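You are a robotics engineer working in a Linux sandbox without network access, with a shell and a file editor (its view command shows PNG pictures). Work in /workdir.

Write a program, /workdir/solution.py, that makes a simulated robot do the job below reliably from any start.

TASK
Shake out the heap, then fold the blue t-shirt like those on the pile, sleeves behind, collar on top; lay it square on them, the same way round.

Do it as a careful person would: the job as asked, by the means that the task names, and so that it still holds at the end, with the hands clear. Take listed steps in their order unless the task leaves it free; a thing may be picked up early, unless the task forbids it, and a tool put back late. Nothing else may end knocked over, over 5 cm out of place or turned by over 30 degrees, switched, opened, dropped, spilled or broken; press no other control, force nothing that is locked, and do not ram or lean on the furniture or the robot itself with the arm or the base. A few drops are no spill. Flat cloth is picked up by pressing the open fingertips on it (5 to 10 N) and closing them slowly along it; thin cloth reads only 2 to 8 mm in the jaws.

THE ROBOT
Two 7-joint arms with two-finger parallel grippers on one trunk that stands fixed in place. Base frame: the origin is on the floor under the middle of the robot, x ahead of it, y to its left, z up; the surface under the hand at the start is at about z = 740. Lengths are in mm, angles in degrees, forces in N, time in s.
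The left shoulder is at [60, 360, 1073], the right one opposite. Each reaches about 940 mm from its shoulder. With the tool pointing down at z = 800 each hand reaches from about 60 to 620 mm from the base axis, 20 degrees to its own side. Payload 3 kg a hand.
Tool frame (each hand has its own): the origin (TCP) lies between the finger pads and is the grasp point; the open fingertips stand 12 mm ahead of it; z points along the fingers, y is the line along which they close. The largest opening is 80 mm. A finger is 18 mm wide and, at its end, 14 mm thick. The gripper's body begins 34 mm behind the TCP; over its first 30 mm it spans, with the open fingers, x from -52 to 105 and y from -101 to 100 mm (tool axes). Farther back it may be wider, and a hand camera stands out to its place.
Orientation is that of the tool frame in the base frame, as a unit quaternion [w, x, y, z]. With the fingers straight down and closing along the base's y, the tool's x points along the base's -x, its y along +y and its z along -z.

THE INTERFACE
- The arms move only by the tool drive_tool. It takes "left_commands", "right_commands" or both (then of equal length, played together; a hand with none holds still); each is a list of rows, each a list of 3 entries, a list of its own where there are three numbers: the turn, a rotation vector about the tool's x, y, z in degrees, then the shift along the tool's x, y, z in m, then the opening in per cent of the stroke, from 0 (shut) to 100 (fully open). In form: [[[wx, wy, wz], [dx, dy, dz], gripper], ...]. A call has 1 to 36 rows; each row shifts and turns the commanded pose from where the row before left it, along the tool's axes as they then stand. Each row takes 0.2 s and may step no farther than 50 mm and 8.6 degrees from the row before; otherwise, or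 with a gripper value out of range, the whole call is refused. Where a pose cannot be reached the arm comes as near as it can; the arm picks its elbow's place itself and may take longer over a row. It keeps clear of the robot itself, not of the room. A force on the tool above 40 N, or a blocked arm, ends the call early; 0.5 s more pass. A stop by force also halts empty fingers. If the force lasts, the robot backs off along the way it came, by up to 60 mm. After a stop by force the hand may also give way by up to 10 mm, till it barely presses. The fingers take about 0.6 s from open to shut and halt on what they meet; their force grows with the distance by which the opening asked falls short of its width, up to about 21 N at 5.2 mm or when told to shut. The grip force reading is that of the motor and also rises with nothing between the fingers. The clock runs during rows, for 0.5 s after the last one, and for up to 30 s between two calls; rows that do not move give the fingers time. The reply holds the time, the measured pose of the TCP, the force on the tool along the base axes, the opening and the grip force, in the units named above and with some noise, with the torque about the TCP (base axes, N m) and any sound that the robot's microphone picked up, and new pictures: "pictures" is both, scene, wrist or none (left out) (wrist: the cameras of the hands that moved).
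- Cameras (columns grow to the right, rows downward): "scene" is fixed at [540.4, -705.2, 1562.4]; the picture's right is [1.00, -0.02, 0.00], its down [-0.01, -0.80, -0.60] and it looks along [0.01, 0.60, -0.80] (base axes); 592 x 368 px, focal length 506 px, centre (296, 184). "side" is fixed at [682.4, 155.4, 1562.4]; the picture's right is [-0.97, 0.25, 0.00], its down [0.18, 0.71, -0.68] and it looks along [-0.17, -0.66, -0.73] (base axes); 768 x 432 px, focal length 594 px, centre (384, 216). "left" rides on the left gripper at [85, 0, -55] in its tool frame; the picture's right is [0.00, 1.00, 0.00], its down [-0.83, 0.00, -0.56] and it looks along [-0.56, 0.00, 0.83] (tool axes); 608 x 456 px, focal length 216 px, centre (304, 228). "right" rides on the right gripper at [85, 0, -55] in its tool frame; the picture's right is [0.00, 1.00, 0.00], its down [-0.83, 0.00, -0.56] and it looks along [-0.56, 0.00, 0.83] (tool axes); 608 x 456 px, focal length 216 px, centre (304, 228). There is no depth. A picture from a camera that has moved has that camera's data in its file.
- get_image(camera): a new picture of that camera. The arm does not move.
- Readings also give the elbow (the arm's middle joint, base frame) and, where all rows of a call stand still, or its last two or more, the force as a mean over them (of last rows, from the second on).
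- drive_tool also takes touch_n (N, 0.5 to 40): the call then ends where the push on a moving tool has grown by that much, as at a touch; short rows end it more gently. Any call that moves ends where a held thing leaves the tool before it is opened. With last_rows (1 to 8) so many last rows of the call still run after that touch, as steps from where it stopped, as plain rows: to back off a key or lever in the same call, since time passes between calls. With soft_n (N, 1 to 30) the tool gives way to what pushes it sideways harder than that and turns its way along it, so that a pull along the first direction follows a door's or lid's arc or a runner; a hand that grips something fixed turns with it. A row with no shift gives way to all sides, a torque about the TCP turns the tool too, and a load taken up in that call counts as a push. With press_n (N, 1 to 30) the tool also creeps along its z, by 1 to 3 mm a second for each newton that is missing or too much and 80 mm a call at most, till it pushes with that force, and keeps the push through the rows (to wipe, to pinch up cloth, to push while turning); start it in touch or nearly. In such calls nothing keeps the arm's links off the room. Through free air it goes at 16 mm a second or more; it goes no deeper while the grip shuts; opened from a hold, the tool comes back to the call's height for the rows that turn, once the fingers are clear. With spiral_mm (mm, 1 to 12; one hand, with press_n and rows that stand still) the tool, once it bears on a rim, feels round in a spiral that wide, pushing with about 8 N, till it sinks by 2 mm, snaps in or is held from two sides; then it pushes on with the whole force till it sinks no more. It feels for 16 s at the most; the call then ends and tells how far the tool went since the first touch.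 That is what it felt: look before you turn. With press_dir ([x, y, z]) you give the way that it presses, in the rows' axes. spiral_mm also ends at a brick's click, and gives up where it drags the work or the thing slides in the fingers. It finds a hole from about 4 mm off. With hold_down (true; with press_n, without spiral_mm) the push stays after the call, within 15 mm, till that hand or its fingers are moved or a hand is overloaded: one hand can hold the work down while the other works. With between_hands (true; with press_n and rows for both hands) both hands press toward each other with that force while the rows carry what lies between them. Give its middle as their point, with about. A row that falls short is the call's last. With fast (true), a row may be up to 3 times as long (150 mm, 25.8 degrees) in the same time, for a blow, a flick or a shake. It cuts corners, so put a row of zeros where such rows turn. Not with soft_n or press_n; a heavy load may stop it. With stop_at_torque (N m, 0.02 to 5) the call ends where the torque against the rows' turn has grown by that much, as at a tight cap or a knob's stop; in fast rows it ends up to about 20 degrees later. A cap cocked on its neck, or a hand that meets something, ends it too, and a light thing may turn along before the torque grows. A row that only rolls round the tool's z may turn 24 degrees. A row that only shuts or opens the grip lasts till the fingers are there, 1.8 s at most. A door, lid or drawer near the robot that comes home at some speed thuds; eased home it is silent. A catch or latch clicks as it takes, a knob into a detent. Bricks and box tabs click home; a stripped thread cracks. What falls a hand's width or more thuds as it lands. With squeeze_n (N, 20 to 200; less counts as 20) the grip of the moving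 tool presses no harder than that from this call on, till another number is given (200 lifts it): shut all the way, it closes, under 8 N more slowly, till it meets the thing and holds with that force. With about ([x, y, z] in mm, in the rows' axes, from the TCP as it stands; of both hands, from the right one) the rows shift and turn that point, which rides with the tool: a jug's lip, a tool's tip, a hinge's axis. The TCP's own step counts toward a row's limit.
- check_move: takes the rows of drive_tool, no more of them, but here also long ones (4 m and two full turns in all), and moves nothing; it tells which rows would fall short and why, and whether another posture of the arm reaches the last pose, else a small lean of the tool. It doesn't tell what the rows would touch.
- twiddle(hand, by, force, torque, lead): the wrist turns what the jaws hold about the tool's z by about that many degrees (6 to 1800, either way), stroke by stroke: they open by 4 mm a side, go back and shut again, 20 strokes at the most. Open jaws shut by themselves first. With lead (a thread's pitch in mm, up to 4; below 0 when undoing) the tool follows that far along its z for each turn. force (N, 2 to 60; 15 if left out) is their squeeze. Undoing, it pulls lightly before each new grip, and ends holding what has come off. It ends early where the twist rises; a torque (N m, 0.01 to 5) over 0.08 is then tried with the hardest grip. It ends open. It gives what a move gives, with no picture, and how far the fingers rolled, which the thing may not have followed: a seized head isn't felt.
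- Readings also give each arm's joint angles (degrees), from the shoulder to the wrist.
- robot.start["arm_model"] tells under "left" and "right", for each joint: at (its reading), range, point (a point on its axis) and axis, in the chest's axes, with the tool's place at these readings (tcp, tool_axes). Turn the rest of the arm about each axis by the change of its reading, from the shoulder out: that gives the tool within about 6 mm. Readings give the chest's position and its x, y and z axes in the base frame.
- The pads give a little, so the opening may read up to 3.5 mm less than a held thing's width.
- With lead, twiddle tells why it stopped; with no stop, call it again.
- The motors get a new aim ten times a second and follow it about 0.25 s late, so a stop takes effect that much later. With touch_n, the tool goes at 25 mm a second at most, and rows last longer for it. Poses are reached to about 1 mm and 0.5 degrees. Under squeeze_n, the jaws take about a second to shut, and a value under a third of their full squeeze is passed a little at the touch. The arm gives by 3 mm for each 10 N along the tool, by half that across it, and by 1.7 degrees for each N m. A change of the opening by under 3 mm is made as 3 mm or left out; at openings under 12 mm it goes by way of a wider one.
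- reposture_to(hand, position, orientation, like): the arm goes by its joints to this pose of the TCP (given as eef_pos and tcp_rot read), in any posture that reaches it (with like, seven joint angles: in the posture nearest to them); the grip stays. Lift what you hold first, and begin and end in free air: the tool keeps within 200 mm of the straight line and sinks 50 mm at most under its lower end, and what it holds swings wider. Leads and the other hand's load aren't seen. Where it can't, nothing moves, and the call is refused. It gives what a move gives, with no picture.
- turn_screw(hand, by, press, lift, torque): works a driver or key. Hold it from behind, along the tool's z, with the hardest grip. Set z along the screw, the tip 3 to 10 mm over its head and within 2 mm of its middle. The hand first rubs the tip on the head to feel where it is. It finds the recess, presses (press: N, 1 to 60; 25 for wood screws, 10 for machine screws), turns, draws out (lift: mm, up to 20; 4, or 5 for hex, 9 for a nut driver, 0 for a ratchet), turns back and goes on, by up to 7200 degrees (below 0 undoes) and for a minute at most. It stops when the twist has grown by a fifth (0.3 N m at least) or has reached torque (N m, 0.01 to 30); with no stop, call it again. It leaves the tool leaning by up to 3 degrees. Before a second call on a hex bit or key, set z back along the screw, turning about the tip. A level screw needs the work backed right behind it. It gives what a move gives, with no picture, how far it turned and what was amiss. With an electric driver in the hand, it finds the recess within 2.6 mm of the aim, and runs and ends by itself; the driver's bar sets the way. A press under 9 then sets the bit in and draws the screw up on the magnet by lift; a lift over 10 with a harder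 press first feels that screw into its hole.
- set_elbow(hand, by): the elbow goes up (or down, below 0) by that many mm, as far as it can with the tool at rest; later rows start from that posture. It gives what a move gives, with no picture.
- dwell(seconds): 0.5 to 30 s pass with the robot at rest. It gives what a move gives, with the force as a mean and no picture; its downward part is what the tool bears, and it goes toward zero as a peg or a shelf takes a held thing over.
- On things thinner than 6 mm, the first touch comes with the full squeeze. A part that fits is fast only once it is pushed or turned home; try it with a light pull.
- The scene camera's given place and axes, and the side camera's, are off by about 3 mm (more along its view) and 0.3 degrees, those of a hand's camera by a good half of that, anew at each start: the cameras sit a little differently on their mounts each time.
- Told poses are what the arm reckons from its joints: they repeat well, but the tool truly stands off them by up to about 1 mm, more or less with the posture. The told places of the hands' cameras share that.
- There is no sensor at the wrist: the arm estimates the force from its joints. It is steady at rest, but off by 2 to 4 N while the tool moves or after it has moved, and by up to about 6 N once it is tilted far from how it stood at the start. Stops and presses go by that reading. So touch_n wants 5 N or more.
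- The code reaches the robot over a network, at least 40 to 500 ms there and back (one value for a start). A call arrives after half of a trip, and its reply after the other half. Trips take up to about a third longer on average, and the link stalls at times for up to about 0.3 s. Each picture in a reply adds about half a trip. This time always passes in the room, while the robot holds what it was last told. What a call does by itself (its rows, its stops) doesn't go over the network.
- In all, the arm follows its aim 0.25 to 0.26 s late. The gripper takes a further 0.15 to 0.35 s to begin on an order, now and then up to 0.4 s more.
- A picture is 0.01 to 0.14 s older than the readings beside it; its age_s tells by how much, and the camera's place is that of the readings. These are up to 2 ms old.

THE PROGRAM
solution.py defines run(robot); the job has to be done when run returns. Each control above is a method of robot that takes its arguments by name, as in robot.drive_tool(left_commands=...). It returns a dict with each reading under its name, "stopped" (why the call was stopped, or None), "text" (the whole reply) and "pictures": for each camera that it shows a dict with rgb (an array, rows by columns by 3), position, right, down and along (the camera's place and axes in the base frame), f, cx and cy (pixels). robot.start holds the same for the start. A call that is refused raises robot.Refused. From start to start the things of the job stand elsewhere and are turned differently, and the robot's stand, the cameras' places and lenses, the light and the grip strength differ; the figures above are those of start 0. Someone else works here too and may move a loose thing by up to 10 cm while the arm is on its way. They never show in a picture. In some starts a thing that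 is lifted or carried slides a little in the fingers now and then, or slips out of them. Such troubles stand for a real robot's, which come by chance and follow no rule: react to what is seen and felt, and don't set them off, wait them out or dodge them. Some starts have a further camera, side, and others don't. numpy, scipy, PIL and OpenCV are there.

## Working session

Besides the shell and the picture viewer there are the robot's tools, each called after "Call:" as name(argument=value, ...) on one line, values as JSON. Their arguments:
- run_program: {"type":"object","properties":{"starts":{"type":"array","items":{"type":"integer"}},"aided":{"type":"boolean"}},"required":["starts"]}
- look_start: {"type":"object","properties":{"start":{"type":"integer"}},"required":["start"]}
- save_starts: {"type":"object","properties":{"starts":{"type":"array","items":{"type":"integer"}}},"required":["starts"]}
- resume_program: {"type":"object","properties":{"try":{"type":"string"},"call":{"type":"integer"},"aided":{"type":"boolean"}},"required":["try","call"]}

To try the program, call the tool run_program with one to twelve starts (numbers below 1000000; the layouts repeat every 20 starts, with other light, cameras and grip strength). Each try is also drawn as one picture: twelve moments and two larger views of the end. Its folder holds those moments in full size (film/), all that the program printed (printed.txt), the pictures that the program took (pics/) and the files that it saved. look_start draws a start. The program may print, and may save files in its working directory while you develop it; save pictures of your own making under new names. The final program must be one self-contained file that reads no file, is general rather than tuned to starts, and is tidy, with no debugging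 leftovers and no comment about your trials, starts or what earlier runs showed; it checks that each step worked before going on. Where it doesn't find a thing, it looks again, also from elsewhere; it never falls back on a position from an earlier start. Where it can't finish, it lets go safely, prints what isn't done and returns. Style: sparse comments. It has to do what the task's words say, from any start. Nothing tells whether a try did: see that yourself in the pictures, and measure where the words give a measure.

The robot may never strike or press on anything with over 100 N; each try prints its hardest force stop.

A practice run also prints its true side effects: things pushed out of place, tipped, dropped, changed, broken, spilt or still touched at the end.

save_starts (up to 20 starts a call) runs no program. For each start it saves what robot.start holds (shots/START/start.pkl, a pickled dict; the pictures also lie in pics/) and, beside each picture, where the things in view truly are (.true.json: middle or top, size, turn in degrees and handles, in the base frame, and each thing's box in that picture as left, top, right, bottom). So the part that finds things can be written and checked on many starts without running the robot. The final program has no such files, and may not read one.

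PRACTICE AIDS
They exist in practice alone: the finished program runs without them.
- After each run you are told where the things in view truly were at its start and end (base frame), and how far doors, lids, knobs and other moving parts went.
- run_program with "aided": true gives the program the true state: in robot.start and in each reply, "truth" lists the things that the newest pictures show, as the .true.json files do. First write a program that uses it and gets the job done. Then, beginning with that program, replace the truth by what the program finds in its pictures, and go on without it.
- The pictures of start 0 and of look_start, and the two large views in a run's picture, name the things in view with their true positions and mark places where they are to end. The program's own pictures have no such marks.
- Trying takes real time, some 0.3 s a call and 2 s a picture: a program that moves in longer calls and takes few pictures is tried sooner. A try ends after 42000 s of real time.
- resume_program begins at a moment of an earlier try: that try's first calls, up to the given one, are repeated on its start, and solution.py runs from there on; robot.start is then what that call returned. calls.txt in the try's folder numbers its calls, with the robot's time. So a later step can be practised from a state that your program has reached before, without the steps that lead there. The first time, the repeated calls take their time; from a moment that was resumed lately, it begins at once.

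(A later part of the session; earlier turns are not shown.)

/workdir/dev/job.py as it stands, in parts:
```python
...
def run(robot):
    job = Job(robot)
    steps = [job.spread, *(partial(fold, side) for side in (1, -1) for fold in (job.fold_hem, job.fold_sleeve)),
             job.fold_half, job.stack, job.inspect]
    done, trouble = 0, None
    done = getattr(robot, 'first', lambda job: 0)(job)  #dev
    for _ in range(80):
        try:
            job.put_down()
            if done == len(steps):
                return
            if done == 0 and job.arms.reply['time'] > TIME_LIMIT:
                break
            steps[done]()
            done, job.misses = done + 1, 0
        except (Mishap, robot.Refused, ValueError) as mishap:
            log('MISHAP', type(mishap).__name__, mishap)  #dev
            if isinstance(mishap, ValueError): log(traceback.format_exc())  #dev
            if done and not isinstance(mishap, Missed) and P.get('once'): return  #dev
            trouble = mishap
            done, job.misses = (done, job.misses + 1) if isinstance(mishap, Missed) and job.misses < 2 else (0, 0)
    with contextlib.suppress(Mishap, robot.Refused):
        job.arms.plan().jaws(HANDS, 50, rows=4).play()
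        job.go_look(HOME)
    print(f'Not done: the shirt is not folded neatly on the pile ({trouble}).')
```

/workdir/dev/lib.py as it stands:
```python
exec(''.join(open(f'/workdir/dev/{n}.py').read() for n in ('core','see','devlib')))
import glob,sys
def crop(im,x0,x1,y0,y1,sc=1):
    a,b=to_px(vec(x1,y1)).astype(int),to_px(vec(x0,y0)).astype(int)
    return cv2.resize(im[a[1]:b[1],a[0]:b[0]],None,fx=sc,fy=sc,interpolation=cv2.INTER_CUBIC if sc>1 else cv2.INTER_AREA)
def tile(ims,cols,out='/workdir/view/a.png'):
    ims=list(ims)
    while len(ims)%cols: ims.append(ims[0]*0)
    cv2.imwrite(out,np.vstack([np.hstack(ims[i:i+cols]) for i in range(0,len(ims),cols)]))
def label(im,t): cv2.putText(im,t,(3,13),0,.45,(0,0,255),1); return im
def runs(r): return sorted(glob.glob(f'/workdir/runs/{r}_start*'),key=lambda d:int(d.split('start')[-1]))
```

```bash
cd /workdir && cat dev/core.py && cat dev/build.py && cat dev/devlib.py
```

```text
import contextlib
import math
from functools import partial

import cv2
import numpy as np
from scipy.spatial.transform import Rotation as Rot

HANDS = ('left', 'right')
TABLE = 740.0
TIP = 12.0                  # fingertips ahead of the TCP
SHELF = (690.0, 1320.0)     # x and z of the wall shelf's lower front edge


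def vec(*a):
    return np.array(a, float)


def norm(v):
    return np.linalg.norm(v, axis=-1)


def unit(v):
    return np.asarray(v, float) / (norm(v) + 1e-9)


def heading(deg):
    return vec(math.cos(math.radians(deg)), math.sin(math.radians(deg)))


def bearing(v):
    return math.degrees(math.atan2(v[1], v[0]))


def across(v):
    return vec(-v[1], v[0])


def wrap(deg, half=180.0):
    return (deg + half) % (2 * half) - half


class Mishap(Exception):
    """A step did not work out; the shirt has to be spread again."""


class Missed(Mishap):
    """The shirt was not taken; the same step can be tried again."""


# ---------------------------------------------------------------- arms
# A pose is [x, y, z, yaw, lean of the fingers toward +x, lean toward +y].

DOWN = Rot.from_euler('y', 180, degrees=True)
LEANS = np.array([(a, b) for a in range(-30, 31, 3) for b in range(-30, 31, 3) if a * a + b * b <= 32 ** 2], float)
HAND_CORNERS = np.array([(105, 20, -34), (105, -20, -34), (-52, 20, -34), (-52, -20, -34),
                         *((x, y, -34) for x in (-28, 28) for y in (-100, -60, 60, 100))], float)


def attitude(yaw, lean):
    lean = np.asarray(lean, float)
    tilt = np.stack([lean[..., 1], -lean[..., 0], 0 * lean[..., 0]], -1)
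    return Rot.from_rotvec(tilt, degrees=True) * Rot.from_euler('z', yaw, degrees=True) * DOWN


class Arms:
    def __init__(self, robot):
        self.robot = robot
        self.reply = robot.start
        chest = np.array(robot.start['chest position'], float)
        self.model = robot.start['arm_model']
        self.shoulder = {h: chest + self.model[h]['point'][1] for h in HANDS}
        self.pose = {h: np.zeros(6) for h in HANDS}
        self.grip = {h: 0.0 if self.gap(h) < 12 else min(100.0, self.gap(h) / .8) for h in HANDS}
        self.raised = lambda xy: np.full(xy.shape[:-1], TABLE)
        self.read(robot.start)

    def gap(self, hand):
        return self.reply[hand + '_finger_gap']

    def push(self, hand):
        return self.reply.get(hand + '_mean force', self.reply[hand + '_ft_force'])[2]

    def read(self, reply):
        self.reply = reply
        for h in HANDS:
            w, x, y, z = reply[h + '_tcp_rot']
            r = Rot.from_quat([x, y, z, w])
            axis = r.apply([0, 0, 1])
            lean = unit(axis[:2]) * math.degrees(math.acos(min(1.0, -axis[2])))
            yaw = bearing((r * DOWN.inv()).apply([1, 0, 0]) if norm(lean) < .01 else
                          (attitude(0, lean) * DOWN.inv()).inv().apply((r * DOWN.inv()).apply([1, 0, 0])))
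            last = self.pose[h][3]
            self.pose[h] = vec(*reply[h + '_eef_pos'], last + wrap(yaw - last), *lean)

    def best_lean(self, hand, xy, z, yaw, level=False, like=(0, 0), other=None):
        """The lean nearest to like that brings the place into reach, and by how much it still falls short.
        With level, both fingertips stay at one height; other is the place of the other hand."""
        leans = np.outer(np.arange(-30, 31, 2), heading(yaw)) if level else LEANS
        r = attitude(yaw, leans).as_matrix()
        p, axis = vec(*xy, z), r[:, :, 2]
        arm = p - 207 * axis - self.shoulder[hand]
        along = (arm * axis).sum(1)
        span = np.hypot(along, norm(arm - along[:, None] * axis) - 88)
        corners = p + np.einsum('nij,kj->nki', r, HAND_CORNERS)
        top = p - 300 * axis
        short = np.maximum.reduce([span - 700, 228 - span, (self.raised(corners[..., :2]) + 4 - corners[..., 2]).max(1),
                                   np.minimum(top[:, 0] + 75 - SHELF[0], top[:, 2] + 30 - SHELF[1]), 0 * span])
        if other is not None:
            short = np.maximum(short, 115 - ((other + xy) / 2 - top[:, :2]) @ unit(other - xy))
        k = np.argmin(10 * short + norm(leans - like))
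        return leans[k], short[k]

    def at(self, hand, xy, z, yaw, **kw):
        return vec(*xy, z, yaw, *self.best_lean(hand, xy, z, yaw, **kw)[0])

    def all_at(self, places, z, **kw):
        """Poses for {hand: (place, yaw)} that keep the wrists apart."""
        return {h: self.at(h, xy, z, yaw, other=next((p[0] for k, p in places.items() if k != h), None), **kw)
                for h, (xy, yaw) in places.items()}

    def above(self, hands, height):
        z = max(self.pose[h][2] for h in hands) + height
        return self.all_at({h: (self.pose[h][:2], self.pose[h][3]) for h in hands}, z)

    def untwist(self, hands):
        """Brings an elbow that has swung far round back over the line from the shoulder to the hand."""
        for h in hands:
            if abs(self.reply[h + '_joint angles'][2]) > 55:
                sign, azimuth = self.model[h]['axis'][0][2], bearing(self.pose[h][:3] - self.shoulder[h])
                like = [sign * azimuth, 20, 0, 120, 0, 40, sign * (azimuth - self.pose[h][3])]
                log('  #reposture', h, self.reply[h + '_joint angles'], np.array(like))  #dev
                with contextlib.suppress(self.robot.Refused):
                    self.read(self.robot.reposture_to(hand=h, position=self.reply[h + '_eef_pos'],
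                                                      orientation=self.reply[h + '_tcp_rot'], like=like))
                    log('  #reposture', h, self.reply[h + '_joint angles'], self.reply['time'])  #dev
                    self.calls += 1  #dev

    def plan(self):
        return Plan(self)


class Plan:
    """Collects rows for both hands and plays them."""

    def __init__(self, arms):
        self.arms = arms
        self.track = [(dict(arms.pose), dict(arms.grip))]
        self.hands = set()

    def through(self, *points, step=46.0, ease=True):
        way, cost = [self.track[-1][0]], [0.0]
        for point in points:
            self.hands |= set(point)
            moves = [point[h] - way[-1][h] for h in point]
            cost.append(cost[-1] + max(max(norm(d[:3]) / step, norm(d[3:]) / 8.0, 1e-3) for d in moves))
            way.append({**way[-1], **point})
        n = math.ceil(cost[-1] + 2 * ease)
        speed = np.minimum(np.minimum(np.arange(1, n + 1), np.arange(n, 0, -1)) / (3.0 if ease else 1.0), 1.0)
        for c in np.cumsum(speed) / speed.sum() * cost[-1]:
            self.track.append(({h: vec(*(np.interp(c, cost, [w[h][k] for w in way]) for k in range(6))) for h in HANDS},
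                               self.track[-1][1]))
        return self

    def wait(self, rows, hands=()):
        self.hands |= set(hands)
        self.track += [self.track[-1]] * rows
        return self

    def jaws(self, hands, gap, rows=0):
        """Sets the opening (mm) from the next row on."""
        self.hands |= set(hands)
        poses, grips = self.track[-1]
        nudged = {h: p + vec(0, 0, -.15 * (h in hands), 0, 0, 0) for h, p in poses.items()}
        self.track.append((nudged, {**grips, **{h: gap / .8 for h in hands}}))
        return self.wait(rows)

    def play(self, pictures='none', again=True, **options):
        arms, rows = self.arms, {}
        for h in self.hands:
            poses = np.array([t[0][h] for t in self.track])
            rots = [attitude(p[3], p[4:]) for p in poses]
            rows[h + '_commands'] = [[(rots[i].inv() * rots[i + 1]).as_rotvec(degrees=True).tolist(),
                                      (rots[i].inv().apply(poses[i + 1, :3] - poses[i, :3]) / 1000).tolist(),
                                      self.track[i + 1][1][h]] for i in range(len(poses) - 1)]
        count = len(self.track) - 1
        for i in range(0, count, 36):
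            end = min(i + 36, count)
            reply = arms.robot.drive_tool(pictures=pictures if end == count else 'none',
                                          **{k: r[i:end] for k, r in rows.items()}, **options)
            poses, arms.grip = self.track[end][0], dict(self.track[end][1])
            arms.pose = dict(poses)
            arms.read(reply)
            log_move(arms, self.hands, poses, end - i, options)  #dev
            if reply['stopped'] and 'touch_n' not in options:
                raise Mishap('the move was stopped: ' + str(reply['stopped']))
        if not options and any(norm(arms.pose[h][:3] - poses[h][:3]) > 25 for h in self.hands):
            if again:
                return arms.plan().through({h: poses[h] for h in self.hands}).play(pictures, False)
            raise Mishap('a hand fell short of its aim')
        return reply
import sys,re
final='--final' in sys.argv
rd=lambda n:open(f'/workdir/dev/{n}.py').read()
s=rd('core')+rd('see')+('' if final else rd('devlib'))+rd('job')
if final: s=''.join(l for l in s.splitlines(True) if not l.rstrip().endswith('#dev'))
else:
    extra=[a for a in sys.argv[1:] if not a.startswith('-')]
    for e in extra: s+='\n\n'+rd(e)
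    s+='''

_run = run


def run(robot):
    try:
        _run(robot)
    except TimeUp:
        log('TIME UP')
    except Exception:
        log(traceback.format_exc()); print(traceback.format_exc()[-300:])
'''
open('/workdir/solution.py','w').write(s)


import os, time, json, traceback
T0 = time.time()
NO = int(os.getcwd().split('start')[-1].split('_')[0]) if 'start' in os.getcwd() else int(os.environ.get('NO', 0))
SNAPS = [0]
VAR = NO // 20 % 12
LIMIT = 480
P = {'once': True}


class TimeUp(Exception): pass


def log(*a):
    with open('log.txt', 'a') as f:
        print(*[np.round(np.float64(x), 1).tolist() if isinstance(x, (np.ndarray, float, np.floating)) else x for x in a], file=f)


def log_move(arms, hands, poses, n, options):
    r = arms.reply
    arms.calls = getattr(arms, 'calls', 0) + 1
    s = ' | '.join(f"{h[0]} {arms.pose[h].round().astype(int).tolist()} err {(arms.pose[h] - poses[h])[:3].round().astype(int).tolist()} gap {arms.gap(h)} j3 {r[h + '_joint angles'][2]:.0f} F {np.round(r[h + '_ft_force']).astype(int).tolist()}" for h in sorted(hands))
    log(f"  #{arms.calls} [{r['time']:.1f} real {time.time() - T0:.0f}] n={n} {s} {options or ''} {r['stopped'] or ''}")
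    if r['time'] > LIMIT: raise TimeUp
    extra = [l for l in r['text'].split('\n') if not l.startswith(('left_', 'right_', 'chest', 'time', 'stops so far')) and 'joints allow' not in l]
    if max(norm((arms.pose[h] - poses[h])[:3]) for h in hands) > 12: extra.append([r[h + '_joint angles'] for h in HANDS])
    if extra: log('     TEXT', extra)
    for t in r.get('truth') or []:
        if t['name'].startswith('blue'):
            u = str([np.round(t[k]).astype(int).tolist() for k in ('own_corners', 'neck', 'size', 'top_z') if k in t])
            if u != getattr(arms, 'told', ''): log('  #   truth', u)
            arms.told = u


def snap(name, cloth, lines=(), dots=()):
    im = cloth.views[0].rgb.copy()
    im = np.clip(im * (200 / np.percentile(im[cloth.views[0].seen], 80)), 0, 255).astype('u1')
    cv2.drawContours(im, cv2.findContours(cloth.mask, 0, 1)[0], -1, (255, 0, 0), 1)
    for l in lines:
        cv2.polylines(im, [to_px(np.asarray(l)).round().astype('i4')], True, (0, 255, 0), 1)
    for p in dots:
        if p is not None: cv2.circle(im, tuple(to_px(p).round().astype(int).tolist()), 4, (255, 0, 255), 1)
    SNAPS[0] += 1
    cv2.imwrite(f'm{SNAPS[0]:02d}_{name}.png', im[..., ::-1])


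def load_pic(path):
    p = {k: np.array(v) if isinstance(v, list) else v for k, v in json.load(open(path[:-4] + '.json')).items()}
    p['rgb'] = cv2.imread(path)[..., ::-1].copy()
    return p
```

```bash
cd /workdir && cat dev/see.py
```

```text
# ---------------------------------------------------------------- pictures
# Pictures are laid onto a map of the table: rows run toward -x, columns toward -y.

RES = 2.0
CORNER = vec(1000, 420)
MAP_SIZE = (400, 620)
NEAR_EDGE = 222


def to_px(p):
    return ((CORNER - p) / RES)[..., ::-1]


def to_mm(q):
    return CORNER - RES * np.asarray(q, float)[..., ::-1]


GRID = to_mm(np.dstack(np.meshgrid(np.arange(MAP_SIZE[1]), np.arange(MAP_SIZE[0]))))


def sample(image, px):
    px = np.asarray(px, 'f4')
    flat = px.reshape(-1, px.shape[-2], 2) if px.ndim > 1 else px.reshape(1, 1, 2)
    out = cv2.remap(image, flat, None, cv2.INTER_LINEAR, borderMode=cv2.BORDER_REPLICATE)
    return out.reshape(px.shape[:-1] + image.shape[2:])


def disc(radius):
    return cv2.getStructuringElement(cv2.MORPH_ELLIPSE, (2 * radius + 1,) * 2)


def largest(mask):
    out = np.zeros(mask.shape, 'u1')
    contours = cv2.findContours(mask.astype('u1'), cv2.RETR_EXTERNAL, cv2.CHAIN_APPROX_NONE)[0]
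    if contours:
        cv2.drawContours(out, [max(contours, key=cv2.contourArea)], -1, 1, -1)
    return out


def outline(mask):
    return to_mm(max(cv2.findContours(mask, cv2.RETR_EXTERNAL, cv2.CHAIN_APPROX_NONE)[0], key=len)[:, 0])


def signed_distance(mask):
    inside, outside = (cv2.distanceTransform(m, cv2.DIST_L2, 5) for m in (mask, 1 - mask))
    return RES * (outside - inside + mask - .5).astype('f4')


class View:
    """A hand camera's picture, laid onto the level z and balanced on the table's colour."""

    def __init__(self, picture, z=TABLE + 4):
        d = np.dstack([GRID, np.full(MAP_SIZE, z)]) - picture['position']
        depth = np.maximum(d @ picture['along'], 1e-3)
        u, v = (np.clip(d @ picture[k] / depth * picture['f'] + picture[c] - .5, -9, 9e3)
                for k, c in (('right', 'cx'), ('down', 'cy')))
        self.rgb = sample(picture['rgb'], np.dstack([u, v]))
        rows, columns = picture['rgb'].shape[:2]
        framed = (u >= 1) & (u < columns - 2) & (v >= 1) & (v < rows - 2) & (GRID[..., 0] > NEAR_EDGE) & (GRID[..., 1] < 400)
        self.seen = framed & (v < picture['cy'] + 50)    # the fingers show lower down
        tone = np.log(cv2.GaussianBlur(self.rgb.astype('f4'), (0, 0), .6) + 4)
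        pool = tone[self.seen & (GRID[..., 1] < 280)][::7]
        pool = pool[pool[:, 1] >= max(np.percentile(pool[:, 1], (75, 97)) - (0, .25))] if len(pool) else np.ones((1, 3))
        r, g, b = np.moveaxis(tone - np.median(pool, 0), -1, 0)
        self.light = (r + g + b) / 3
        self.blue = self.seen & (b - r > .32)
        self.yellow = framed & (r - b > .55) & (g - b > .4) & (r > -.75)
        self.red = self.seen & (r - g > .25) & (g - b < .25)

    def shows_print(self, p):
        """Whether the yellow print of the shirt's front shows near p."""
        log('print', self.yellow[norm(GRID - p) < 110].sum() * RES ** 2)  #dev
        return self.yellow[norm(GRID - p) < 110].sum() * RES ** 2 > 400


class Cloth:
    """The blue shirt's outline on the table, as far as all views agree on it."""

    def __init__(self, *views):
        self.views = views
        self.seen = np.any([v.seen for v in views], 0)
        self.mask = self.seen.astype('u1')
        for v in views:
            blue = largest(cv2.morphologyEx(v.blue.astype('u1'), cv2.MORPH_OPEN, disc(1)))
            motif = cv2.dilate(v.yellow.astype('u1'), disc(4)) & cv2.morphologyEx(blue, cv2.MORPH_CLOSE, disc(25))
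            self.mask &= largest(cv2.morphologyEx(blue | motif, cv2.MORPH_CLOSE, disc(1))) | ~v.seen
        self.mask = largest(self.mask)
        self.area = self.mask.sum() * RES ** 2
        if self.area < 1500:
            raise Mishap('the shirt is not in view')
        self.edge = outline(self.mask)
        self.points = GRID[self.mask > 0]
        self.centre = self.points.mean(0)
        self.distance = signed_distance(self.mask)
        self.whole = not (cv2.dilate(self.mask, disc(2)) & ~self.seen & (GRID[..., 0] > NEAR_EDGE)).any()

    def outside(self, p):
        return sample(self.distance, to_px(p))

    def shift(self, view, p):
        """How far the outline near p lies from this one in a newer view."""
        if not view.blue.any():
            return math.inf
        edge = outline(largest(view.blue | view.yellow & (self.mask > 0)))
        edge = edge[(norm(edge - p) < 60) & (sample(cv2.erode(view.seen.astype('u1'), disc(2)), to_px(edge)) > 0)]
        shift = np.percentile(abs(self.outside(edge)), 70) if len(edge) else math.inf
        log('shift', shift)  #dev
        return shift

    def corner(self, p, radius=40.0):
        """How much of a disc round p is cloth, and the way out of the cloth."""
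        near = self.points[norm(self.points - p) < radius]
        return len(near) * RES ** 2 / (math.pi * radius ** 2), unit(p - near.mean(0))

    def extreme(self, p, out, radius=45.0):
        near = self.edge[norm(self.edge - p) < radius]
        if not len(near):
            return None
        reach = near @ out
        return near[reach > reach.max() - 2].mean(0)


# The shirt laid flat: across its width and up from the hem, about its middle.
HALF = vec((160, 0), (160, 246), (197, 226), (243, 312), (138, 383), (54, 420)) - (0, 210)
SHAPE = np.vstack([HALF, [(0, 198)], HALF[::-1] * (-1, 1)])
SHAPE_AT = vec(600, -200)
SHAPE_MASK = cv2.fillPoly(np.zeros(MAP_SIZE, 'u1'), [to_px(SHAPE + SHAPE_AT).round().astype('i4')], 1)
SHAPE_DISTANCE = signed_distance(SHAPE_MASK)
SHAPE_EDGE = (outline(SHAPE_MASK) - SHAPE_AT)[::8]
SIDES = (-1, 1)


def turned(p, angle):
    c, s = np.cos(angle), np.sin(angle)
    return np.stack([c * p[..., 0] - s * p[..., 1], s * p[..., 0] + c * p[..., 1]], -1)


def off_shape(p):
    return sample(SHAPE_DISTANCE, to_px(p + SHAPE_AT))


class Layout:
    """The shirt's shape with one straight fold at the most, fitted to an outline.
    Parameters: x, y, turn, the direction across the fold, the fold's distance from the middle."""

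    def __init__(self, cloth, flat=False):
        self.cloth = cloth
        self.edge = cloth.edge[np.linspace(0, len(cloth.edge) - 1, 110).astype(int)]
        rng = np.random.default_rng(0)
        q = rng.uniform(0, (0, 0, 2 * math.pi, 2 * math.pi, 260), (200 if flat else 9000, 5))
        q[:, 4] += 2000 * flat
        self.settle(q)
        for count, rounds, spread in ((240, 14, 1.0), (40, 40, .5), (6, 60, .2))[flat:]:
            q = q[np.argsort(self.misfit(q))[:count]]
            cost = self.misfit(q)
            for _ in range(rounds):
                trial = q + spread * rng.normal(size=(6,) + q.shape) * (12, 12, .08, .1, 14) * rng.random((6, count, 1))
                costs = self.misfit(trial.reshape(-1, 5)).reshape(6, count)
                better = costs.min(0) < cost
                q[better] = trial[costs.argmin(0), np.arange(count)][better]
                cost = np.minimum(cost, costs.min(0))
        self.q, self.error = q[np.argmin(cost)], cost.min()

    @staticmethod
    def beyond(p, q):
        n = np.stack([np.cos(q[..., 3:4]), np.sin(q[..., 3:4])], -1)
        return ((p * n).sum(-1) - q[..., 4:5])[..., None], n

    def place(self, p, q=None):
        q = self.q if q is None else q
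        s, n = self.beyond(p, q)
        return turned(p - 2 * np.maximum(s, 0) * n, q[..., 2:3]) + q[..., None, :2]

    def settle(self, q):
        p = self.place(SHAPE_EDGE[::2], q)
        q[:, :2] += (self.edge.max(0) + self.edge.min(0) - p.max(1) - p.min(1)) / 2

    def misfit(self, q):
        p = turned(self.edge - q[:, None, :2], -q[:, 2:3])
        s, n = self.beyond(p, q)
        off = np.maximum(s[..., 0], np.minimum(off_shape(p), off_shape(p - 2 * s * n)))
        spill = np.maximum(self.cloth.outside(self.place(SHAPE_EDGE, q)), 0)
        return np.sqrt((off ** 2).mean(1) + (spill ** 2).mean(1))

    def lies_alone(self, p):
        """Whether no distant part of the shirt lies on or under its point p."""
        s, n = self.beyond(p[None], self.q)
        return abs(s[0, 0]) < 60 or off_shape(p - 2 * s * n)[0] > 15

    def find(self, p, out):
        """Where the outline has the shirt's corner p, which points along out; None if it is covered."""
        guess, inner = self.place(np.stack([p, p - 70 * unit(out)]))
        return self.cloth.extreme(guess, unit(guess - inner), 45) if self.lies_alone(p) else None

    def hem(self):
        found = [self.find(HALF[0] * (s, 1), vec(s, -1)) for s in SIDES]
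        return found if all(p is not None for p in found) and 260 < norm(found[0] - found[1]) < 350 else None

    def cuffs(self):
        found = (self.find(HALF[3] * (s, 1), vec(s, -.1)) for s in SIDES)
        return [p for p in found if p is not None and self.cloth.corner(p)[0] < .36]


class Frame:
    """Coordinates along an axis on the table and to its left."""

    def __init__(self, origin, angle):
        self.origin, self.angle = origin, angle
        self.axes = np.stack([heading(angle), heading(angle + 90)])

    def local(self, p):
        return (p - self.origin) @ self.axes.T

    def at(self, along, left):
        return self.origin + vec(along, left) @ self.axes


class Box(Frame):
    """The rectangle round an outline, about its middle, with its axis within 45 degrees of like."""

    def __init__(self, edge, like):
        angle = min(like + np.arange(-45, 45), key=lambda a: np.ptp(Frame(edge[0], a).local(edge), axis=0).prod())
        u, sides = self.sides(Frame(edge[0], angle).local(edge))
        super().__init__(edge[0], angle + math.degrees(np.polyfit(u, sides.mean(1), 1)[0]))
        p = self.local(edge)
        right, left = np.median(self.sides(p)[1], axis=0)
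        self.origin = self.at((p[:, 0].min() + p[:, 0].max()) / 2, (left + right) / 2)
        self.size = vec(np.ptp(p[:, 0]), left - right)
        self.bulge = max(p[:, 1].max() - left, right - p[:, 1].min())

    @staticmethod
    def sides(p):
        u = p[:, 0].min() + np.ptp(p[:, 0]) * np.linspace(.15, .8, 14)
        slices = [p[abs(p[:, 0] - x) < 4, 1] for x in u]
        return u, np.array([(s.min(), s.max()) for s in slices])


def flat_frame(cloth):
    """The frame of a shirt that lies flat, about its middle and with the axis toward the hem; else None."""
    fit = Layout(cloth, flat=True)
    marks = fit.place(np.vstack([vec((160, 0), (160, 220), (175, 290), (125, 375), (54, 420)) * (s, 1) for s in SIDES]) - (0, 210))
    log('flat', fit.error, cloth.outside(marks), off_shape(turned(cloth.edge - fit.q[:2], -fit.q[2])).max())  #dev
    if fit.error > 20 or cloth.outside(marks).max() > 20 or off_shape(turned(cloth.edge - fit.q[:2], -fit.q[2])).max() > 30:
        return None
    rough = Frame(fit.q[:2], math.degrees(fit.q[2]) - 90)
    p = rough.local(cloth.edge)
    body, neck = (rough.at(u, (lambda v: (v.min() + v.max()) / 2)(p[abs(p[:, 0] - u) < 5, 1])) for u in (110, -185))
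    return Frame(neck + unit(body - neck) * 185, bearing(body - neck))


PILE_TOP = TABLE + 42
BASKET_TOP = TABLE + 62


def find_pile(picture, like=None):
    """The top shirt of the pile, with the axis toward its collar or near like; None unless all its corners show."""
    view = View(picture, PILE_TOP - 4)
    red = cv2.morphologyEx((view.red & (view.light > -1)).astype('u1'), cv2.MORPH_OPEN, disc(3))
    if like is None:
        mask = largest(red)
    else:
        mask = red & (norm(GRID - like.origin) < 260)
        if mask.any():
            cv2.fillConvexPoly(mask, cv2.convexHull(cv2.findNonZero(mask)), 1)
    if not 30e3 < mask.sum() * RES ** 2 < 48e3 or (cv2.dilate(mask, disc(2)) & ~view.seen).any():
        return None
    inner = cv2.erode(mask, disc(5)) > 0
    seams = cv2.morphologyEx(cv2.GaussianBlur(view.light, (0, 0), 1.2), cv2.MORPH_BLACKHAT, disc(9))[inner]
    collar = GRID[inner][seams > np.percentile(seams, 92)].mean(0)
    pile = Box(outline(mask), like.angle if like else bearing(collar - GRID[inner].mean(0)))
    pile.origin += (3, 0)
    pile.size += 14     # the rounded edges lie in shade
    return pile


def find_basket(picture, pile):
    """The near right corner of what stands behind the pile."""
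    view = View(picture, TABLE + 30)
    edges = np.hypot(*np.gradient(cv2.GaussianBlur(view.light, (0, 0), 1.2))) > .018
    edges &= cv2.dilate((view.blue | largest(view.red)).astype('u1'), disc(14)) == 0
    edges &= (cv2.erode(view.seen.astype('u1'), disc(3)) > 0) & (GRID[..., 0] > pile.origin[0] + 100)
    wall = GRID[largest(edges & (GRID[..., 1] < pile.origin[1] + 100)) > 0]
    if len(wall) < 500:
        return pile.origin + (140, -220)
    return wall.min(0) + (28, -5)
```

```bash
cd /workdir && sed -i "s/done = getattr(robot, 'first', lambda job: 0)(job)  #dev/done = P.get('first', lambda job: 0)(job)  #dev/" dev/job.py && python3 dev/build.py && timeout 500 python3 dev/fake.py 16 2>&1 | tail -15; cat dev/brief.py; cat dev/r1.py
```

```text
time 235.49999999999986 state 11
import sys,glob,re
a=sys.argv[1:]
for d in sorted(glob.glob(f'/workdir/runs/{a[0]}_start*'),key=lambda d:int(re.findall(r'start(\d+)',d)[0])):
    n=d.split('start')[-1]
    if a[1:] and n not in a[1:]: continue
    out=[];t=0;c=0
    for l in open(d+'/log.txt'):
        l=l.strip()
        m=re.match(r'#(\d+) \[([\d.]+)',l)
        if m: c,t=int(m[1]),float(m[2]); continue
        if l.startswith(('#','shift','flat','pile')) or l=='print 0.0': continue
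        if l.startswith('TEXT'):
            l=re.sub(r'"(left|right) joints allow[^"]*"(, )?','',l)
            if len(l)<10: continue
            l=l[:130]
        out.append(f'[{t:.0f}#{c}] {l[:130]}')
    print(n,'V%d'%(int(n.split('_')[0])//20%12),' | '.join(out)); print()
def run(robot):
    log('keys', list(robot.start))
    if 'arm_model' not in robot.start:
        robot.start['arm_model'] = {h: {'point': [[60, s * 360, 0]] * 2, 'axis': [[0, 0, -s]]} for h, s in zip(HANDS, (1, -1))}
    job = Job(robot)
    try:
        job.measure_pile()
        job.stack(job.fold_half(Box(job.survey(8).edge, 0)))
    except Mishap as m:
        log('MISHAP', m)
```

Call:
run_program(starts=[249,272,293,314,338,357,370,395,407,436,444,462], aided=true)

```text
start 249: the program ran to its end; ended at 325 s after 95 calls; force stops 0; side effects: none; picture: runs/011_start249/film.png
truly, at the start (base frame, mm): blue t-shirt middle [653.0, -291.0, 772.0], its own corners (two of the hem, then the upper outer ends) [[574.0, -295.0, 741.0], [646.0, -286.0, 741.0], [702.0, -389.0, 741.0], [598.0, -214.0, 741.0]], the middle of its top edge [737.0, -313.0, 745.0], 20% lying open; folded pink t-shirt middle [617.0, 133.0, 771.0], turned -79.0 degrees; folded yellow t-shirt middle [620.0, 140.0, 750.0], turned -80.0 degrees
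truly, at the end (base frame, mm): blue t-shirt middle [601.0, 132.0, 798.0], its own corners (two of the hem, then the upper outer ends) [[690.0, 196.0, 792.0], [687.0, 105.0, 787.0], [583.0, 171.0, 790.0], [625.0, 117.0, 815.0]], the middle of its top edge [712.0, 162.0, 783.0], 25% lying open; folded pink t-shirt middle [617.0, 133.0, 771.0], turned -79.0 degrees; folded yellow t-shirt middle [620.0, 140.0, 750.0], turned -80.0 degrees; washing basket middle [892.0, 116.0, 770.0], turned -91.0 degrees

start 272: the program ran to its end; ended at 303 s after 96 calls; force stops 0; side effects: none; picture: runs/011_start272/film.png
truly, at the start (base frame, mm): blue t-shirt middle [647.0, -209.0, 772.0], its own corners (two of the hem, then the upper outer ends) [[726.0, -205.0, 741.0], [654.0, -214.0, 741.0], [598.0, -111.0, 741.0], [702.0, -286.0, 741.0]], the middle of its top edge [563.0, -187.0, 745.0], 21% lying open; folded pink t-shirt middle [592.0, 178.0, 771.0], turned -94.0 degrees; folded yellow t-shirt middle [594.0, 175.0, 750.0], turned -95.0 degrees
truly, at the end (base frame, mm): blue t-shirt middle [571.0, 181.0, 796.0], its own corners (two of the hem, then the upper outer ends) [[685.0, 213.0, 792.0], [678.0, 141.0, 784.0], [582.0, 224.0, 799.0], [547.0, 156.0, 798.0]], the middle of its top edge [684.0, 191.0, 797.0], 25% lying open; folded pink t-shirt middle [592.0, 178.0, 771.0], turned -94.0 degrees; folded yellow t-shirt middle [594.0, 175.0, 750.0], turned -95.0 degrees

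start 293: the program ran to its end; ended at 315 s after 96 calls; force stops 0; side effects: none; picture: runs/011_start293/film.png
truly, at the start (base frame, mm): blue t-shirt middle [647.0, -309.0, 772.0], its own corners (two of the hem, then the upper outer ends) [[726.0, -305.0, 741.0], [654.0, -314.0, 741.0], [598.0, -211.0, 741.0], [702.0, -386.0, 741.0]], the middle of its top edge [563.0, -287.0, 745.0], 21% lying open; folded pink t-shirt middle [624.0, 120.0, 771.0], turned -114.0 degrees; folded yellow t-shirt middle [624.0, 124.0, 750.0], turned -115.0 degrees; washing basket middle [908.0, 80.0, 770.0], turned -90.0 degrees
truly, at the end (base frame, mm): blue t-shirt middle [615.0, 135.0, 796.0], its own corners (two of the hem, then the upper outer ends) [[703.0, 203.0, 745.0], [670.0, 60.0, 789.0], [649.0, 151.0, 787.0], [618.0, 99.0, 808.0]], the middle of its top edge [734.0, 107.0, 783.0], 28% lying open; folded pink t-shirt middle [624.0, 120.0, 771.0], turned -114.0 degrees; folded yellow t-shirt middle [624.0, 124.0, 750.0], turned -115.0 degrees; washing basket middle [908.0, 80.0, 770.0], turned -90.0 degrees

start 314: the program ran to its end; ended at 307 s after 86 calls; force stops 0; side effects: none; picture: runs/011_start314/film.png
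truly, at the start (base frame, mm): blue t-shirt middle [650.0, -313.0, 775.0], its own corners (two of the hem, then the upper outer ends) [[643.0, -357.0, 741.0], [623.0, -307.0, 742.0], [640.0, -197.0, 741.0], [708.0, -353.0, 741.0]], the middle of its top edge [651.0, -283.0, 796.0], 18% lying open; folded pink t-shirt middle [626.0, 113.0, 771.0], turned -99.0 degrees; folded yellow t-shirt middle [628.0, 106.0, 750.0], turned -100.0 degrees
truly, at the end (base frame, mm): blue t-shirt middle [603.0, 120.0, 795.0], its own corners (two of the hem, then the upper outer ends) [[719.0, 166.0, 787.0], [685.0, 45.0, 806.0], [601.0, 184.0, 791.0], [611.0, 63.0, 797.0]], the middle of its top edge [717.0, 112.0, 783.0], 27% lying open; folded pink t-shirt middle [626.0, 113.0, 771.0], turned -99.0 degrees; folded yellow t-shirt middle [628.0, 106.0, 750.0], turned -100.0 degrees; washing basket middle [895.0, 91.0, 770.0], turned -90.0 degrees

start 338: the program ran to its end; ended at 387 s after 127 calls; force stops 0; side effects: none; picture: runs/011_start338/film.png
truly, at the start (base frame, mm): blue t-shirt middle [650.0, -287.0, 775.0], its own corners (two of the hem, then the upper outer ends) [[657.0, -243.0, 741.0], [677.0, -293.0, 742.0], [659.0, -403.0, 741.0], [592.0, -247.0, 741.0]], the middle of its top edge [649.0, -317.0, 796.0], 19% lying open; folded pink t-shirt middle [623.0, 99.0, 771.0], turned -87.0 degrees; folded yellow t-shirt middle [627.0, 102.0, 750.0], turned -88.0 degrees; washing basket middle [893.0, 95.0, 770.0], turned -90.0 degrees
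truly, at the end (base frame, mm): blue t-shirt middle [599.0, 102.0, 796.0], its own corners (two of the hem, then the upper outer ends) [[698.0, 139.0, 786.0], [687.0, 84.0, 789.0], [608.0, 134.0, 791.0], [621.0, 56.0, 808.0]], the middle of its top edge [715.0, 114.0, 783.0], 26% lying open; folded pink t-shirt middle [623.0, 99.0, 771.0], turned -87.0 degrees; folded yellow t-shirt middle [627.0, 102.0, 750.0], turned -88.0 degrees; washing basket middle [893.0, 95.0, 770.0], turned -90.0 degrees

start 357: the program ran to its end; ended at 227 s after 70 calls; force stops 0; side effects: none; picture: runs/011_start357/film.png
truly, at the start (base frame, mm): blue t-shirt middle [650.0, -287.0, 775.0], its own corners (two of the hem, then the upper outer ends) [[657.0, -243.0, 741.0], [677.0, -293.0, 742.0], [659.0, -403.0, 741.0], [592.0, -247.0, 741.0]], the middle of its top edge [649.0, -317.0, 796.0], 19% lying open; folded pink t-shirt middle [599.0, 133.0, 771.0], turned -107.0 degrees; folded yellow t-shirt middle [600.0, 132.0, 750.0], turned -108.0 degrees
truly, at the end (base frame, mm): blue t-shirt middle [473.0, -252.0, 755.0], its own corners (two of the hem, then the upper outer ends) [[408.0, -259.0, 753.0], [397.0, -272.0, 746.0], [487.0, -211.0, 754.0], [479.0, -292.0, 746.0]], the middle of its top edge [359.0, -269.0, 742.0], 25% lying open; folded pink t-shirt middle [599.0, 133.0, 771.0], turned -107.0 degrees; folded yellow t-shirt middle [600.0, 132.0, 750.0], turned -108.0 degrees

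start 370: the program ran to its end; ended at 331 s after 96 calls; force stops 0; side effects: none; picture: runs/011_start370/film.png
truly, at the start (base frame, mm): blue t-shirt middle [647.0, -259.0, 772.0], its own corners (two of the hem, then the upper outer ends) [[726.0, -255.0, 741.0], [654.0, -264.0, 741.0], [598.0, -161.0, 741.0], [702.0, -336.0, 741.0]], the middle of its top edge [563.0, -237.0, 745.0], 21% lying open; folded pink t-shirt middle [613.0, 167.0, 771.0], turned -81.0 degrees; folded yellow t-shirt middle [616.0, 174.0, 750.0], turned -82.0 degrees
truly, at the end (base frame, mm): blue t-shirt middle [594.0, 163.0, 798.0], its own corners (two of the hem, then the upper outer ends) [[671.0, 239.0, 786.0], [670.0, 125.0, 787.0], [616.0, 205.0, 800.0], [614.0, 112.0, 821.0]], the middle of its top edge [713.0, 182.0, 783.0], 26% lying open; folded pink t-shirt middle [613.0, 167.0, 771.0], turned -81.0 degrees; folded yellow t-shirt middle [616.0, 174.0, 750.0], turned -82.0 degrees; washing basket middle [899.0, 172.0, 770.0], turned -88.0 degrees

start 395: the program ran to its end; ended at 250 s after 85 calls; force stops 0; side effects: none; picture: runs/011_start395/film.png
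truly, at the start (base frame, mm): blue t-shirt middle [650.0, -263.0, 775.0], its own corners (two of the hem, then the upper outer ends) [[643.0, -307.0, 741.0], [623.0, -257.0, 742.0], [640.0, -148.0, 741.0], [708.0, -303.0, 741.0]], the middle of its top edge [651.0, -234.0, 796.0], 18% lying open; folded pink t-shirt middle [624.0, 167.0, 771.0], turned -112.0 degrees; folded yellow t-shirt middle [624.0, 169.0, 750.0], turned -113.0 degrees
truly, at the end (base frame, mm): blue t-shirt middle [628.0, 171.0, 796.0], its own corners (two of the hem, then the upper outer ends) [[736.0, 241.0, 776.0], [668.0, 67.0, 791.0], [661.0, 199.0, 798.0], [690.0, 148.0, 787.0]], the middle of its top edge [728.0, 126.0, 783.0], 31% lying open; folded pink t-shirt middle [624.0, 167.0, 771.0], turned -112.0 degrees; folded yellow t-shirt middle [624.0, 169.0, 750.0], turned -113.0 degrees; washing basket middle [904.0, 166.0, 770.0], turned -88.0 degrees

start 407: the program ran to its end; ended at 292 s after 83 calls; force stops 0; side effects: none; picture: runs/011_start407/film.png
truly, at the start (base frame, mm): blue t-shirt middle [650.0, -237.0, 775.0], its own corners (two of the hem, then the upper outer ends) [[657.0, -193.0, 741.0], [677.0, -243.0, 742.0], [659.0, -353.0, 741.0], [592.0, -197.0, 741.0]], the middle of its top edge [649.0, -267.0, 796.0], 19% lying open; folded pink t-shirt middle [589.0, 181.0, 771.0], turned -85.0 degrees; folded yellow t-shirt middle [594.0, 185.0, 750.0], turned -86.0 degrees
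truly, at the end (base frame, mm): blue t-shirt middle [568.0, 175.0, 797.0], its own corners (two of the hem, then the upper outer ends) [[673.0, 245.0, 783.0], [656.0, 125.0, 783.0], [564.0, 208.0, 795.0], [586.0, 125.0, 805.0]], the middle of its top edge [682.0, 186.0, 783.0], 26% lying open; folded pink t-shirt middle [589.0, 181.0, 771.0], turned -85.0 degrees; folded yellow t-shirt middle [594.0, 185.0, 750.0], turned -86.0 degrees

start 436: the program ran to its end; ended at 393 s after 130 calls; force stops 1, the hardest at 40 N; side effects: none; picture: runs/011_start436/film.png
truly, at the start (base frame, mm): blue t-shirt middle [650.0, -313.0, 775.0], its own corners (two of the hem, then the upper outer ends) [[643.0, -357.0, 741.0], [623.0, -307.0, 742.0], [640.0, -197.0, 741.0], [708.0, -353.0, 741.0]], the middle of its top edge [651.0, -283.0, 796.0], 18% lying open; folded pink t-shirt middle [596.0, 108.0, 771.0], turned -60.0 degrees; folded yellow t-shirt middle [597.0, 106.0, 750.0], turned -61.0 degrees; washing basket middle [880.0, 101.0, 770.0], turned -87.0 degrees
truly, at the end (base frame, mm): blue t-shirt middle [581.0, 96.0, 795.0], its own corners (two of the hem, then the upper outer ends) [[630.0, 227.0, 790.0], [676.0, 107.0, 783.0], [558.0, 149.0, 790.0], [618.0, 57.0, 804.0]], the middle of its top edge [680.0, 154.0, 783.0], 27% lying open; folded pink t-shirt middle [596.0, 108.0, 771.0], turned -60.0 degrees; folded yellow t-shirt middle [597.0, 106.0, 750.0], turned -61.0 degrees; washing basket middle [880.0, 101.0, 770.0], turned -87.0 degrees

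start 444: the program ran to its end; ended at 386 s after 125 calls; force stops 0; side effects: none; picture: runs/011_start444/film.png
truly, at the start (base frame, mm): blue t-shirt middle [650.0, -313.0, 775.0], its own corners (two of the hem, then the upper outer ends) [[643.0, -357.0, 741.0], [623.0, -307.0, 742.0], [640.0, -197.0, 741.0], [708.0, -353.0, 741.0]], the middle of its top edge [651.0, -283.0, 796.0], 18% lying open; folded pink t-shirt middle [597.0, 127.0, 771.0], turned -85.0 degrees; folded yellow t-shirt middle [601.0, 131.0, 750.0], turned -86.0 degrees
truly, at the end (base frame, mm): blue t-shirt middle [581.0, 127.0, 797.0], its own corners (two of the hem, then the upper outer ends) [[667.0, 227.0, 784.0], [646.0, 80.0, 783.0], [611.0, 143.0, 786.0], [601.0, 98.0, 815.0]], the middle of its top edge [690.0, 157.0, 783.0], 28% lying open; folded pink t-shirt middle [597.0, 127.0, 771.0], turned -85.0 degrees; folded yellow t-shirt middle [601.0, 131.0, 750.0], turned -86.0 degrees; washing basket middle [879.0, 92.0, 770.0], turned -87.0 degrees

start 462: the program ran to its end; ended at 307 s after 93 calls; force stops 0; side effects: none; picture: runs/011_start462/film.png
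truly, at the start (base frame, mm): blue t-shirt middle [647.0, -309.0, 772.0], its own corners (two of the hem, then the upper outer ends) [[726.0, -305.0, 741.0], [654.0, -314.0, 741.0], [598.0, -211.0, 741.0], [702.0, -386.0, 741.0]], the middle of its top edge [563.0, -287.0, 745.0], 21% lying open; folded pink t-shirt middle [588.0, 101.0, 771.0], turned -83.0 degrees; folded yellow t-shirt middle [592.0, 107.0, 750.0], turned -84.0 degrees; washing basket middle [883.0, 106.0, 770.0], turned -88.0 degrees
truly, at the end (base frame, mm): blue t-shirt middle [569.0, 105.0, 797.0], its own corners (two of the hem, then the upper outer ends) [[650.0, 204.0, 781.0], [648.0, 58.0, 788.0], [582.0, 141.0, 798.0], [617.0, 77.0, 808.0]], the middle of its top edge [696.0, 109.0, 783.0], 29% lying open; folded pink t-shirt middle [588.0, 101.0, 771.0], turned -83.0 degrees; folded yellow t-shirt middle [592.0, 107.0, 750.0], turned -84.0 degrees
```

```bash
cd /workdir && python3 dev/brief.py 011 && cat dev/endsheet.py && python3 dev/endsheet.py 011
```

```text
249 V0 [5#2] layout 73.6 False 0 | [71#21] layout 8.8 True 2 | [97#29] print 1760.0 | [182#52] sleeve 1 -71.1 184.7 0.0 87.9 | [232#68] sleeve -1 -43.1 -207.4 7.3 91.3 | [259#75] box [494.7, -192.6] 2.9 [439.7, 163.7] 4.3 | [276#81] neck -141.3 1.7 -219.9 | [289#84] box [454.5, -194.9] 0.5 [214.0, 164.7] 8.2 | [324#95] end [[-4.2, 1.8], [-5.2, -2.7]] [15.0, 10.1] 85.2 489 [-47.6, 20.0]

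272 V1 [4#2] layout 80.6 False 0 | [63#21] layout 5.5 False 2 | [98#31] layout 8.9 True 2 | [167#52] sleeve 1 -42.6 204.4 8.8 89.1 | [216#67] sleeve -1 -59.8 -184.6 18.7 82.0 | [238#75] box [490.0, -181.7] 2.6 [417.0, 170.7] 4.5 | [256#81] neck -140.3 -3.1 -208.5 | [268#84] box [445.1, -189.2] 4.7 [224.4, 163.7] 11.5 | [303#96] end [[-5.8, 2.8], [-1.2, -0.4]] [8.1, 3.8] 89.0 537 [-70.4, 18.4]

293 V2 [4#2] layout 79.8 False 0 | [72#21] layout 4.5 False 2 | [104#31] layout 9.3 True 2 | [168#52] sleeve 1 -60.0 213.5 4.2 88.9 | [222#68] sleeve -1 -62.1 -193.9 14.1 89.6 | [248#76] box [503.4, -230.9] 1.6 [437.5, 176.5] 2.7 | [268#82] neck -166.6 1.7 -218.7 | [280#85] box [449.9, -231.5] -0.2 [216.2, 173.1] 11.3 | [314#96] end [[1.8, 18.8], [-6.0, 5.5]] [15.0, 17.1] 83.0 610 [-44.4, 31.9] | [314#96] MISHAP Mishap the shirt does not lie square on the pile

314 V3 [5#2] layout 70.5 False 0 | [70#21] layout 5.2 True 2 | [137#41] sleeve 1 -60.4 202.5 9.8 88.4 | [201#57] sleeve -1 -50.5 -198.9 11.6 81.5 | [231#65] box [490.4, -205.5] 2.7 [417.2, 172.6] 4.5 | [253#71] neck -142.8 -3.0 -208.6 | [266#74] box [449.6, -210.1] 3.1 [212.2, 159.6] 10.9 | [306#86] end [[-13.2, 6.9], [1.1, 10.5]] [16.0, 12.0] 84.7 539 [-65.8, 16.5]

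338 V4 [4#2] layout 81.4 False 0 | [56#20] layout 7.2 True 2 | [92#31] layout 16.2 True 0 | [144#50] layout 8.8 False 2 | [175#60] layout 7.7 True 2 | [244#80] sleeve 1 -62.6 205.1 8.4 88.4 | [301#96] sleeve -1 -73.3 -197.7 12.2 86.6 | [325#105] box [493.0, -207.0] 0.0 [446.1, 173.9] 2.1 | [339#111] neck -151.0 5.0 -223.0 | [355#114] box [440.5, -200.7] 3.3 [219.1, 170.6] 7.9 | [387#126] end [[-14.6, 4.4], [1.6, -0.2]] [11.9, 3.6] 88.5 580 [-63.7, 19.7]

357 V5 [4#2] layout 82.9 False 0 | [60#20] layout 7.9 True 2 | [121#39] sleeve 1 -65.7 210.8 5.6 88.0 | [171#54] sleeve -1 -47.1 -193.7 0.0 80.2 | [200#61] box [501.0, -258.8] 5.6 [430.8, 175.6] 4.3 | [219#67] neck -152.7 10.1 -215.4 | [226#69] TEXT ['left hand out of reach, approached as far as the arm can: row 12 (row 12: the arm would meet the other arm; short by 24.0 m | [227#70] TEXT ['left hand out of reach, approached as far as the arm can: row 1 (row 1: the arm would meet the other arm; short by 8.0 mm a | [227#70] MISHAP Mishap a hand fell short of its aim

370 V6 [4#2] layout 78.1 False 0 | [68#20] layout 3.7 False 2 | [105#30] layout 8.0 True 2 | [172#50] sleeve 1 -63.0 211.4 5.3 87.9 | [231#67] sleeve -1 -64.5 -193.7 14.2 82.5 | [263#75] box [506.7, -190.8] 1.6 [440.8, 169.8] 3.2 | [279#81] neck -158.0 8.4 -220.4 | [296#84] box [460.7, -189.5] 1.0 [219.4, 166.9] 12.7 | [330#95] end [[-7.4, 3.9], [0.2, -1.2]] [5.4, 11.7] 88.8 592 [-53.0, 12.7]

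395 V7 [4#2] layout 70.8 False 0 | [59#20] layout 5.2 True 2 | [116#40] sleeve 1 -47.9 214.2 3.9 87.3 | [164#56] sleeve -1 -58.0 -199.4 11.3 80.7 | [189#64] box [502.2, -177.7] 1.9 [420.0, 173.6] 1.9 | [202#70] neck -148.0 -4.5 -210.0 | [218#73] box [458.9, -185.1] -1.4 [211.1, 170.1] 10.1 | [250#85] end [[8.0, 28.9], [-15.3, 18.0]] [11.9, 31.0] 83.7 489 [-43.0, 25.1] | [250#85] MISHAP Mishap the shirt does not lie square on the pile

407 V8 [5#2] layout 83.1 False 0 | [72#20] layout 8.5 True 2 | [143#40] sleeve 1 -67.1 204.5 8.7 87.7 | [195#55] sleeve -1 -61.2 -177.8 22.1 86.1 | [219#62] box [499.0, -188.1] 2.9 [431.3, 172.7] 6.4 | [240#68] neck -153.1 6.8 -215.6 | [253#71] box [450.8, -178.0] 6.1 [206.3, 176.6] 3.7 | [291#83] end [[-10.4, -3.6], [-0.6, 5.8]] [5.9, 6.6] 87.8 133 [-40.3, 13.5]

436 V9 [4#2] layout 70.9 False 0 | [62#21] layout 5.5 True 2 | [95#32] layout 12.8 True 1 | [145#49] layout 6.2 False 2 | [157#54] TEXT ['stopped in row 1 (right hand): the force on the tool passed its limit at 40 N (the readings are from after the stop); the c | [157#54] MISHAP Mishap the move was stopped: stopped in row 1 (right hand): the force on the tool passed its limit at 40 N (the readings ar | [172#58] layout 6.1 False 2 | [201#68] layout 7.4 True 2 | [259#88] sleeve 1 -59.0 205.9 8.1 88.0 | [306#102] sleeve -1 -56.7 -200.6 10.7 81.1 | [336#110] box [501.8, -232.4] 4.2 [424.3, 171.1] 4.0 | [350#116] neck -148.6 2.2 -212.2 | [354#117] TEXT ['left hand out of reach, approached as far as the arm can: row 11 (row 11: the arm would meet the other arm; short by 12.0 m | [362#119] box [457.3, -234.7] 1.5 [217.3, 161.7] 9.5 | [393#130] end [[-7.2, 6.6], [-0.7, 4.4]] [10.3, 19.7] 85.1 210 [-55.1, 12.1]

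444 V10 [4#2] layout 69.7 False 0 | [63#21] layout 5.3 True 2 | [98#32] layout 10.4 True 0 | [154#51] layout 5.6 False 2 | [185#61] layout 8.9 True 2 | [244#80] sleeve 1 -58.0 214.5 3.8 88.8 | [300#96] sleeve -1 -89.6 -200.9 10.6 89.3 | [325#104] box [500.0, -215.7] 0.6 [424.9, 173.3] 2.7 | [340#110] neck -168.4 -8.3 -212.4 | [352#113] box [443.0, -231.2] -7.4 [222.2, 177.2] 9.1 | [386#125] end [[-5.9, 13.5], [-6.3, 15.6]] [20.2, 14.5] 83.3 496 [-50.4, 19.1] | [386#125] MISHAP Mishap the shirt does not lie square on the pile

462 V11 [4#2] layout 78.7 False 0 | [61#20] layout 4.3 False 2 | [93#30] layout 9.1 True 2 | [153#50] sleeve 1 -78.9 219.2 1.4 88.1 | [206#65] sleeve -1 -61.1 -188.3 16.8 80.9 | [233#72] box [505.9, -196.9] -2.3 [439.5, 169.5] 6.8 | [252#78] neck -157.7 -5.6 -219.8 | [273#81] box [458.8, -202.9] -5.5 [219.9, 178.2] 8.4 | [307#93] end [[1.3, 16.6], [0.8, 3.7]] [13.4, 13.9] 86.0 503 [-47.5, 19.4]

"""endsheet.py RUN... : half snap, scene pictures of the carry, last wrist picture"""
exec(open('/workdir/dev/lib.py').read())
rows=[]
for d in [d for r in sys.argv[1:] for d in (runs(r) if len(r)==3 else ['/workdir/runs/'+r])]:
    row=[]
    for f in sorted(glob.glob(d+'/m*half.png'))[-1:]: row.append(label(crop(cv2.imread(f),330,660,-380,-50,1.6),d[-8:]))
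    for f in sorted(glob.glob(d+'/pics/*scene.png'))[-4:]: row.append(cv2.resize(cv2.imread(f)[0:220,230:410],None,fx=1.2,fy=1.2,interpolation=cv2.INTER_CUBIC))
    for f in sorted(glob.glob(d+'/m*end.png'))[-1:]: row.append(crop(cv2.imread(f),440,770,-60,290,1.6))
    rows.append(np.hstack([np.pad(i,((0,266-i.shape[0]),(0,0),(0,0))) for i in row]))
w=max(r.shape[1] for r in rows)
cv2.imwrite('/workdir/view/a.png',np.vstack([np.pad(r,((0,0),(0,w-r.shape[1]),(0,0))) for r in rows]))
```

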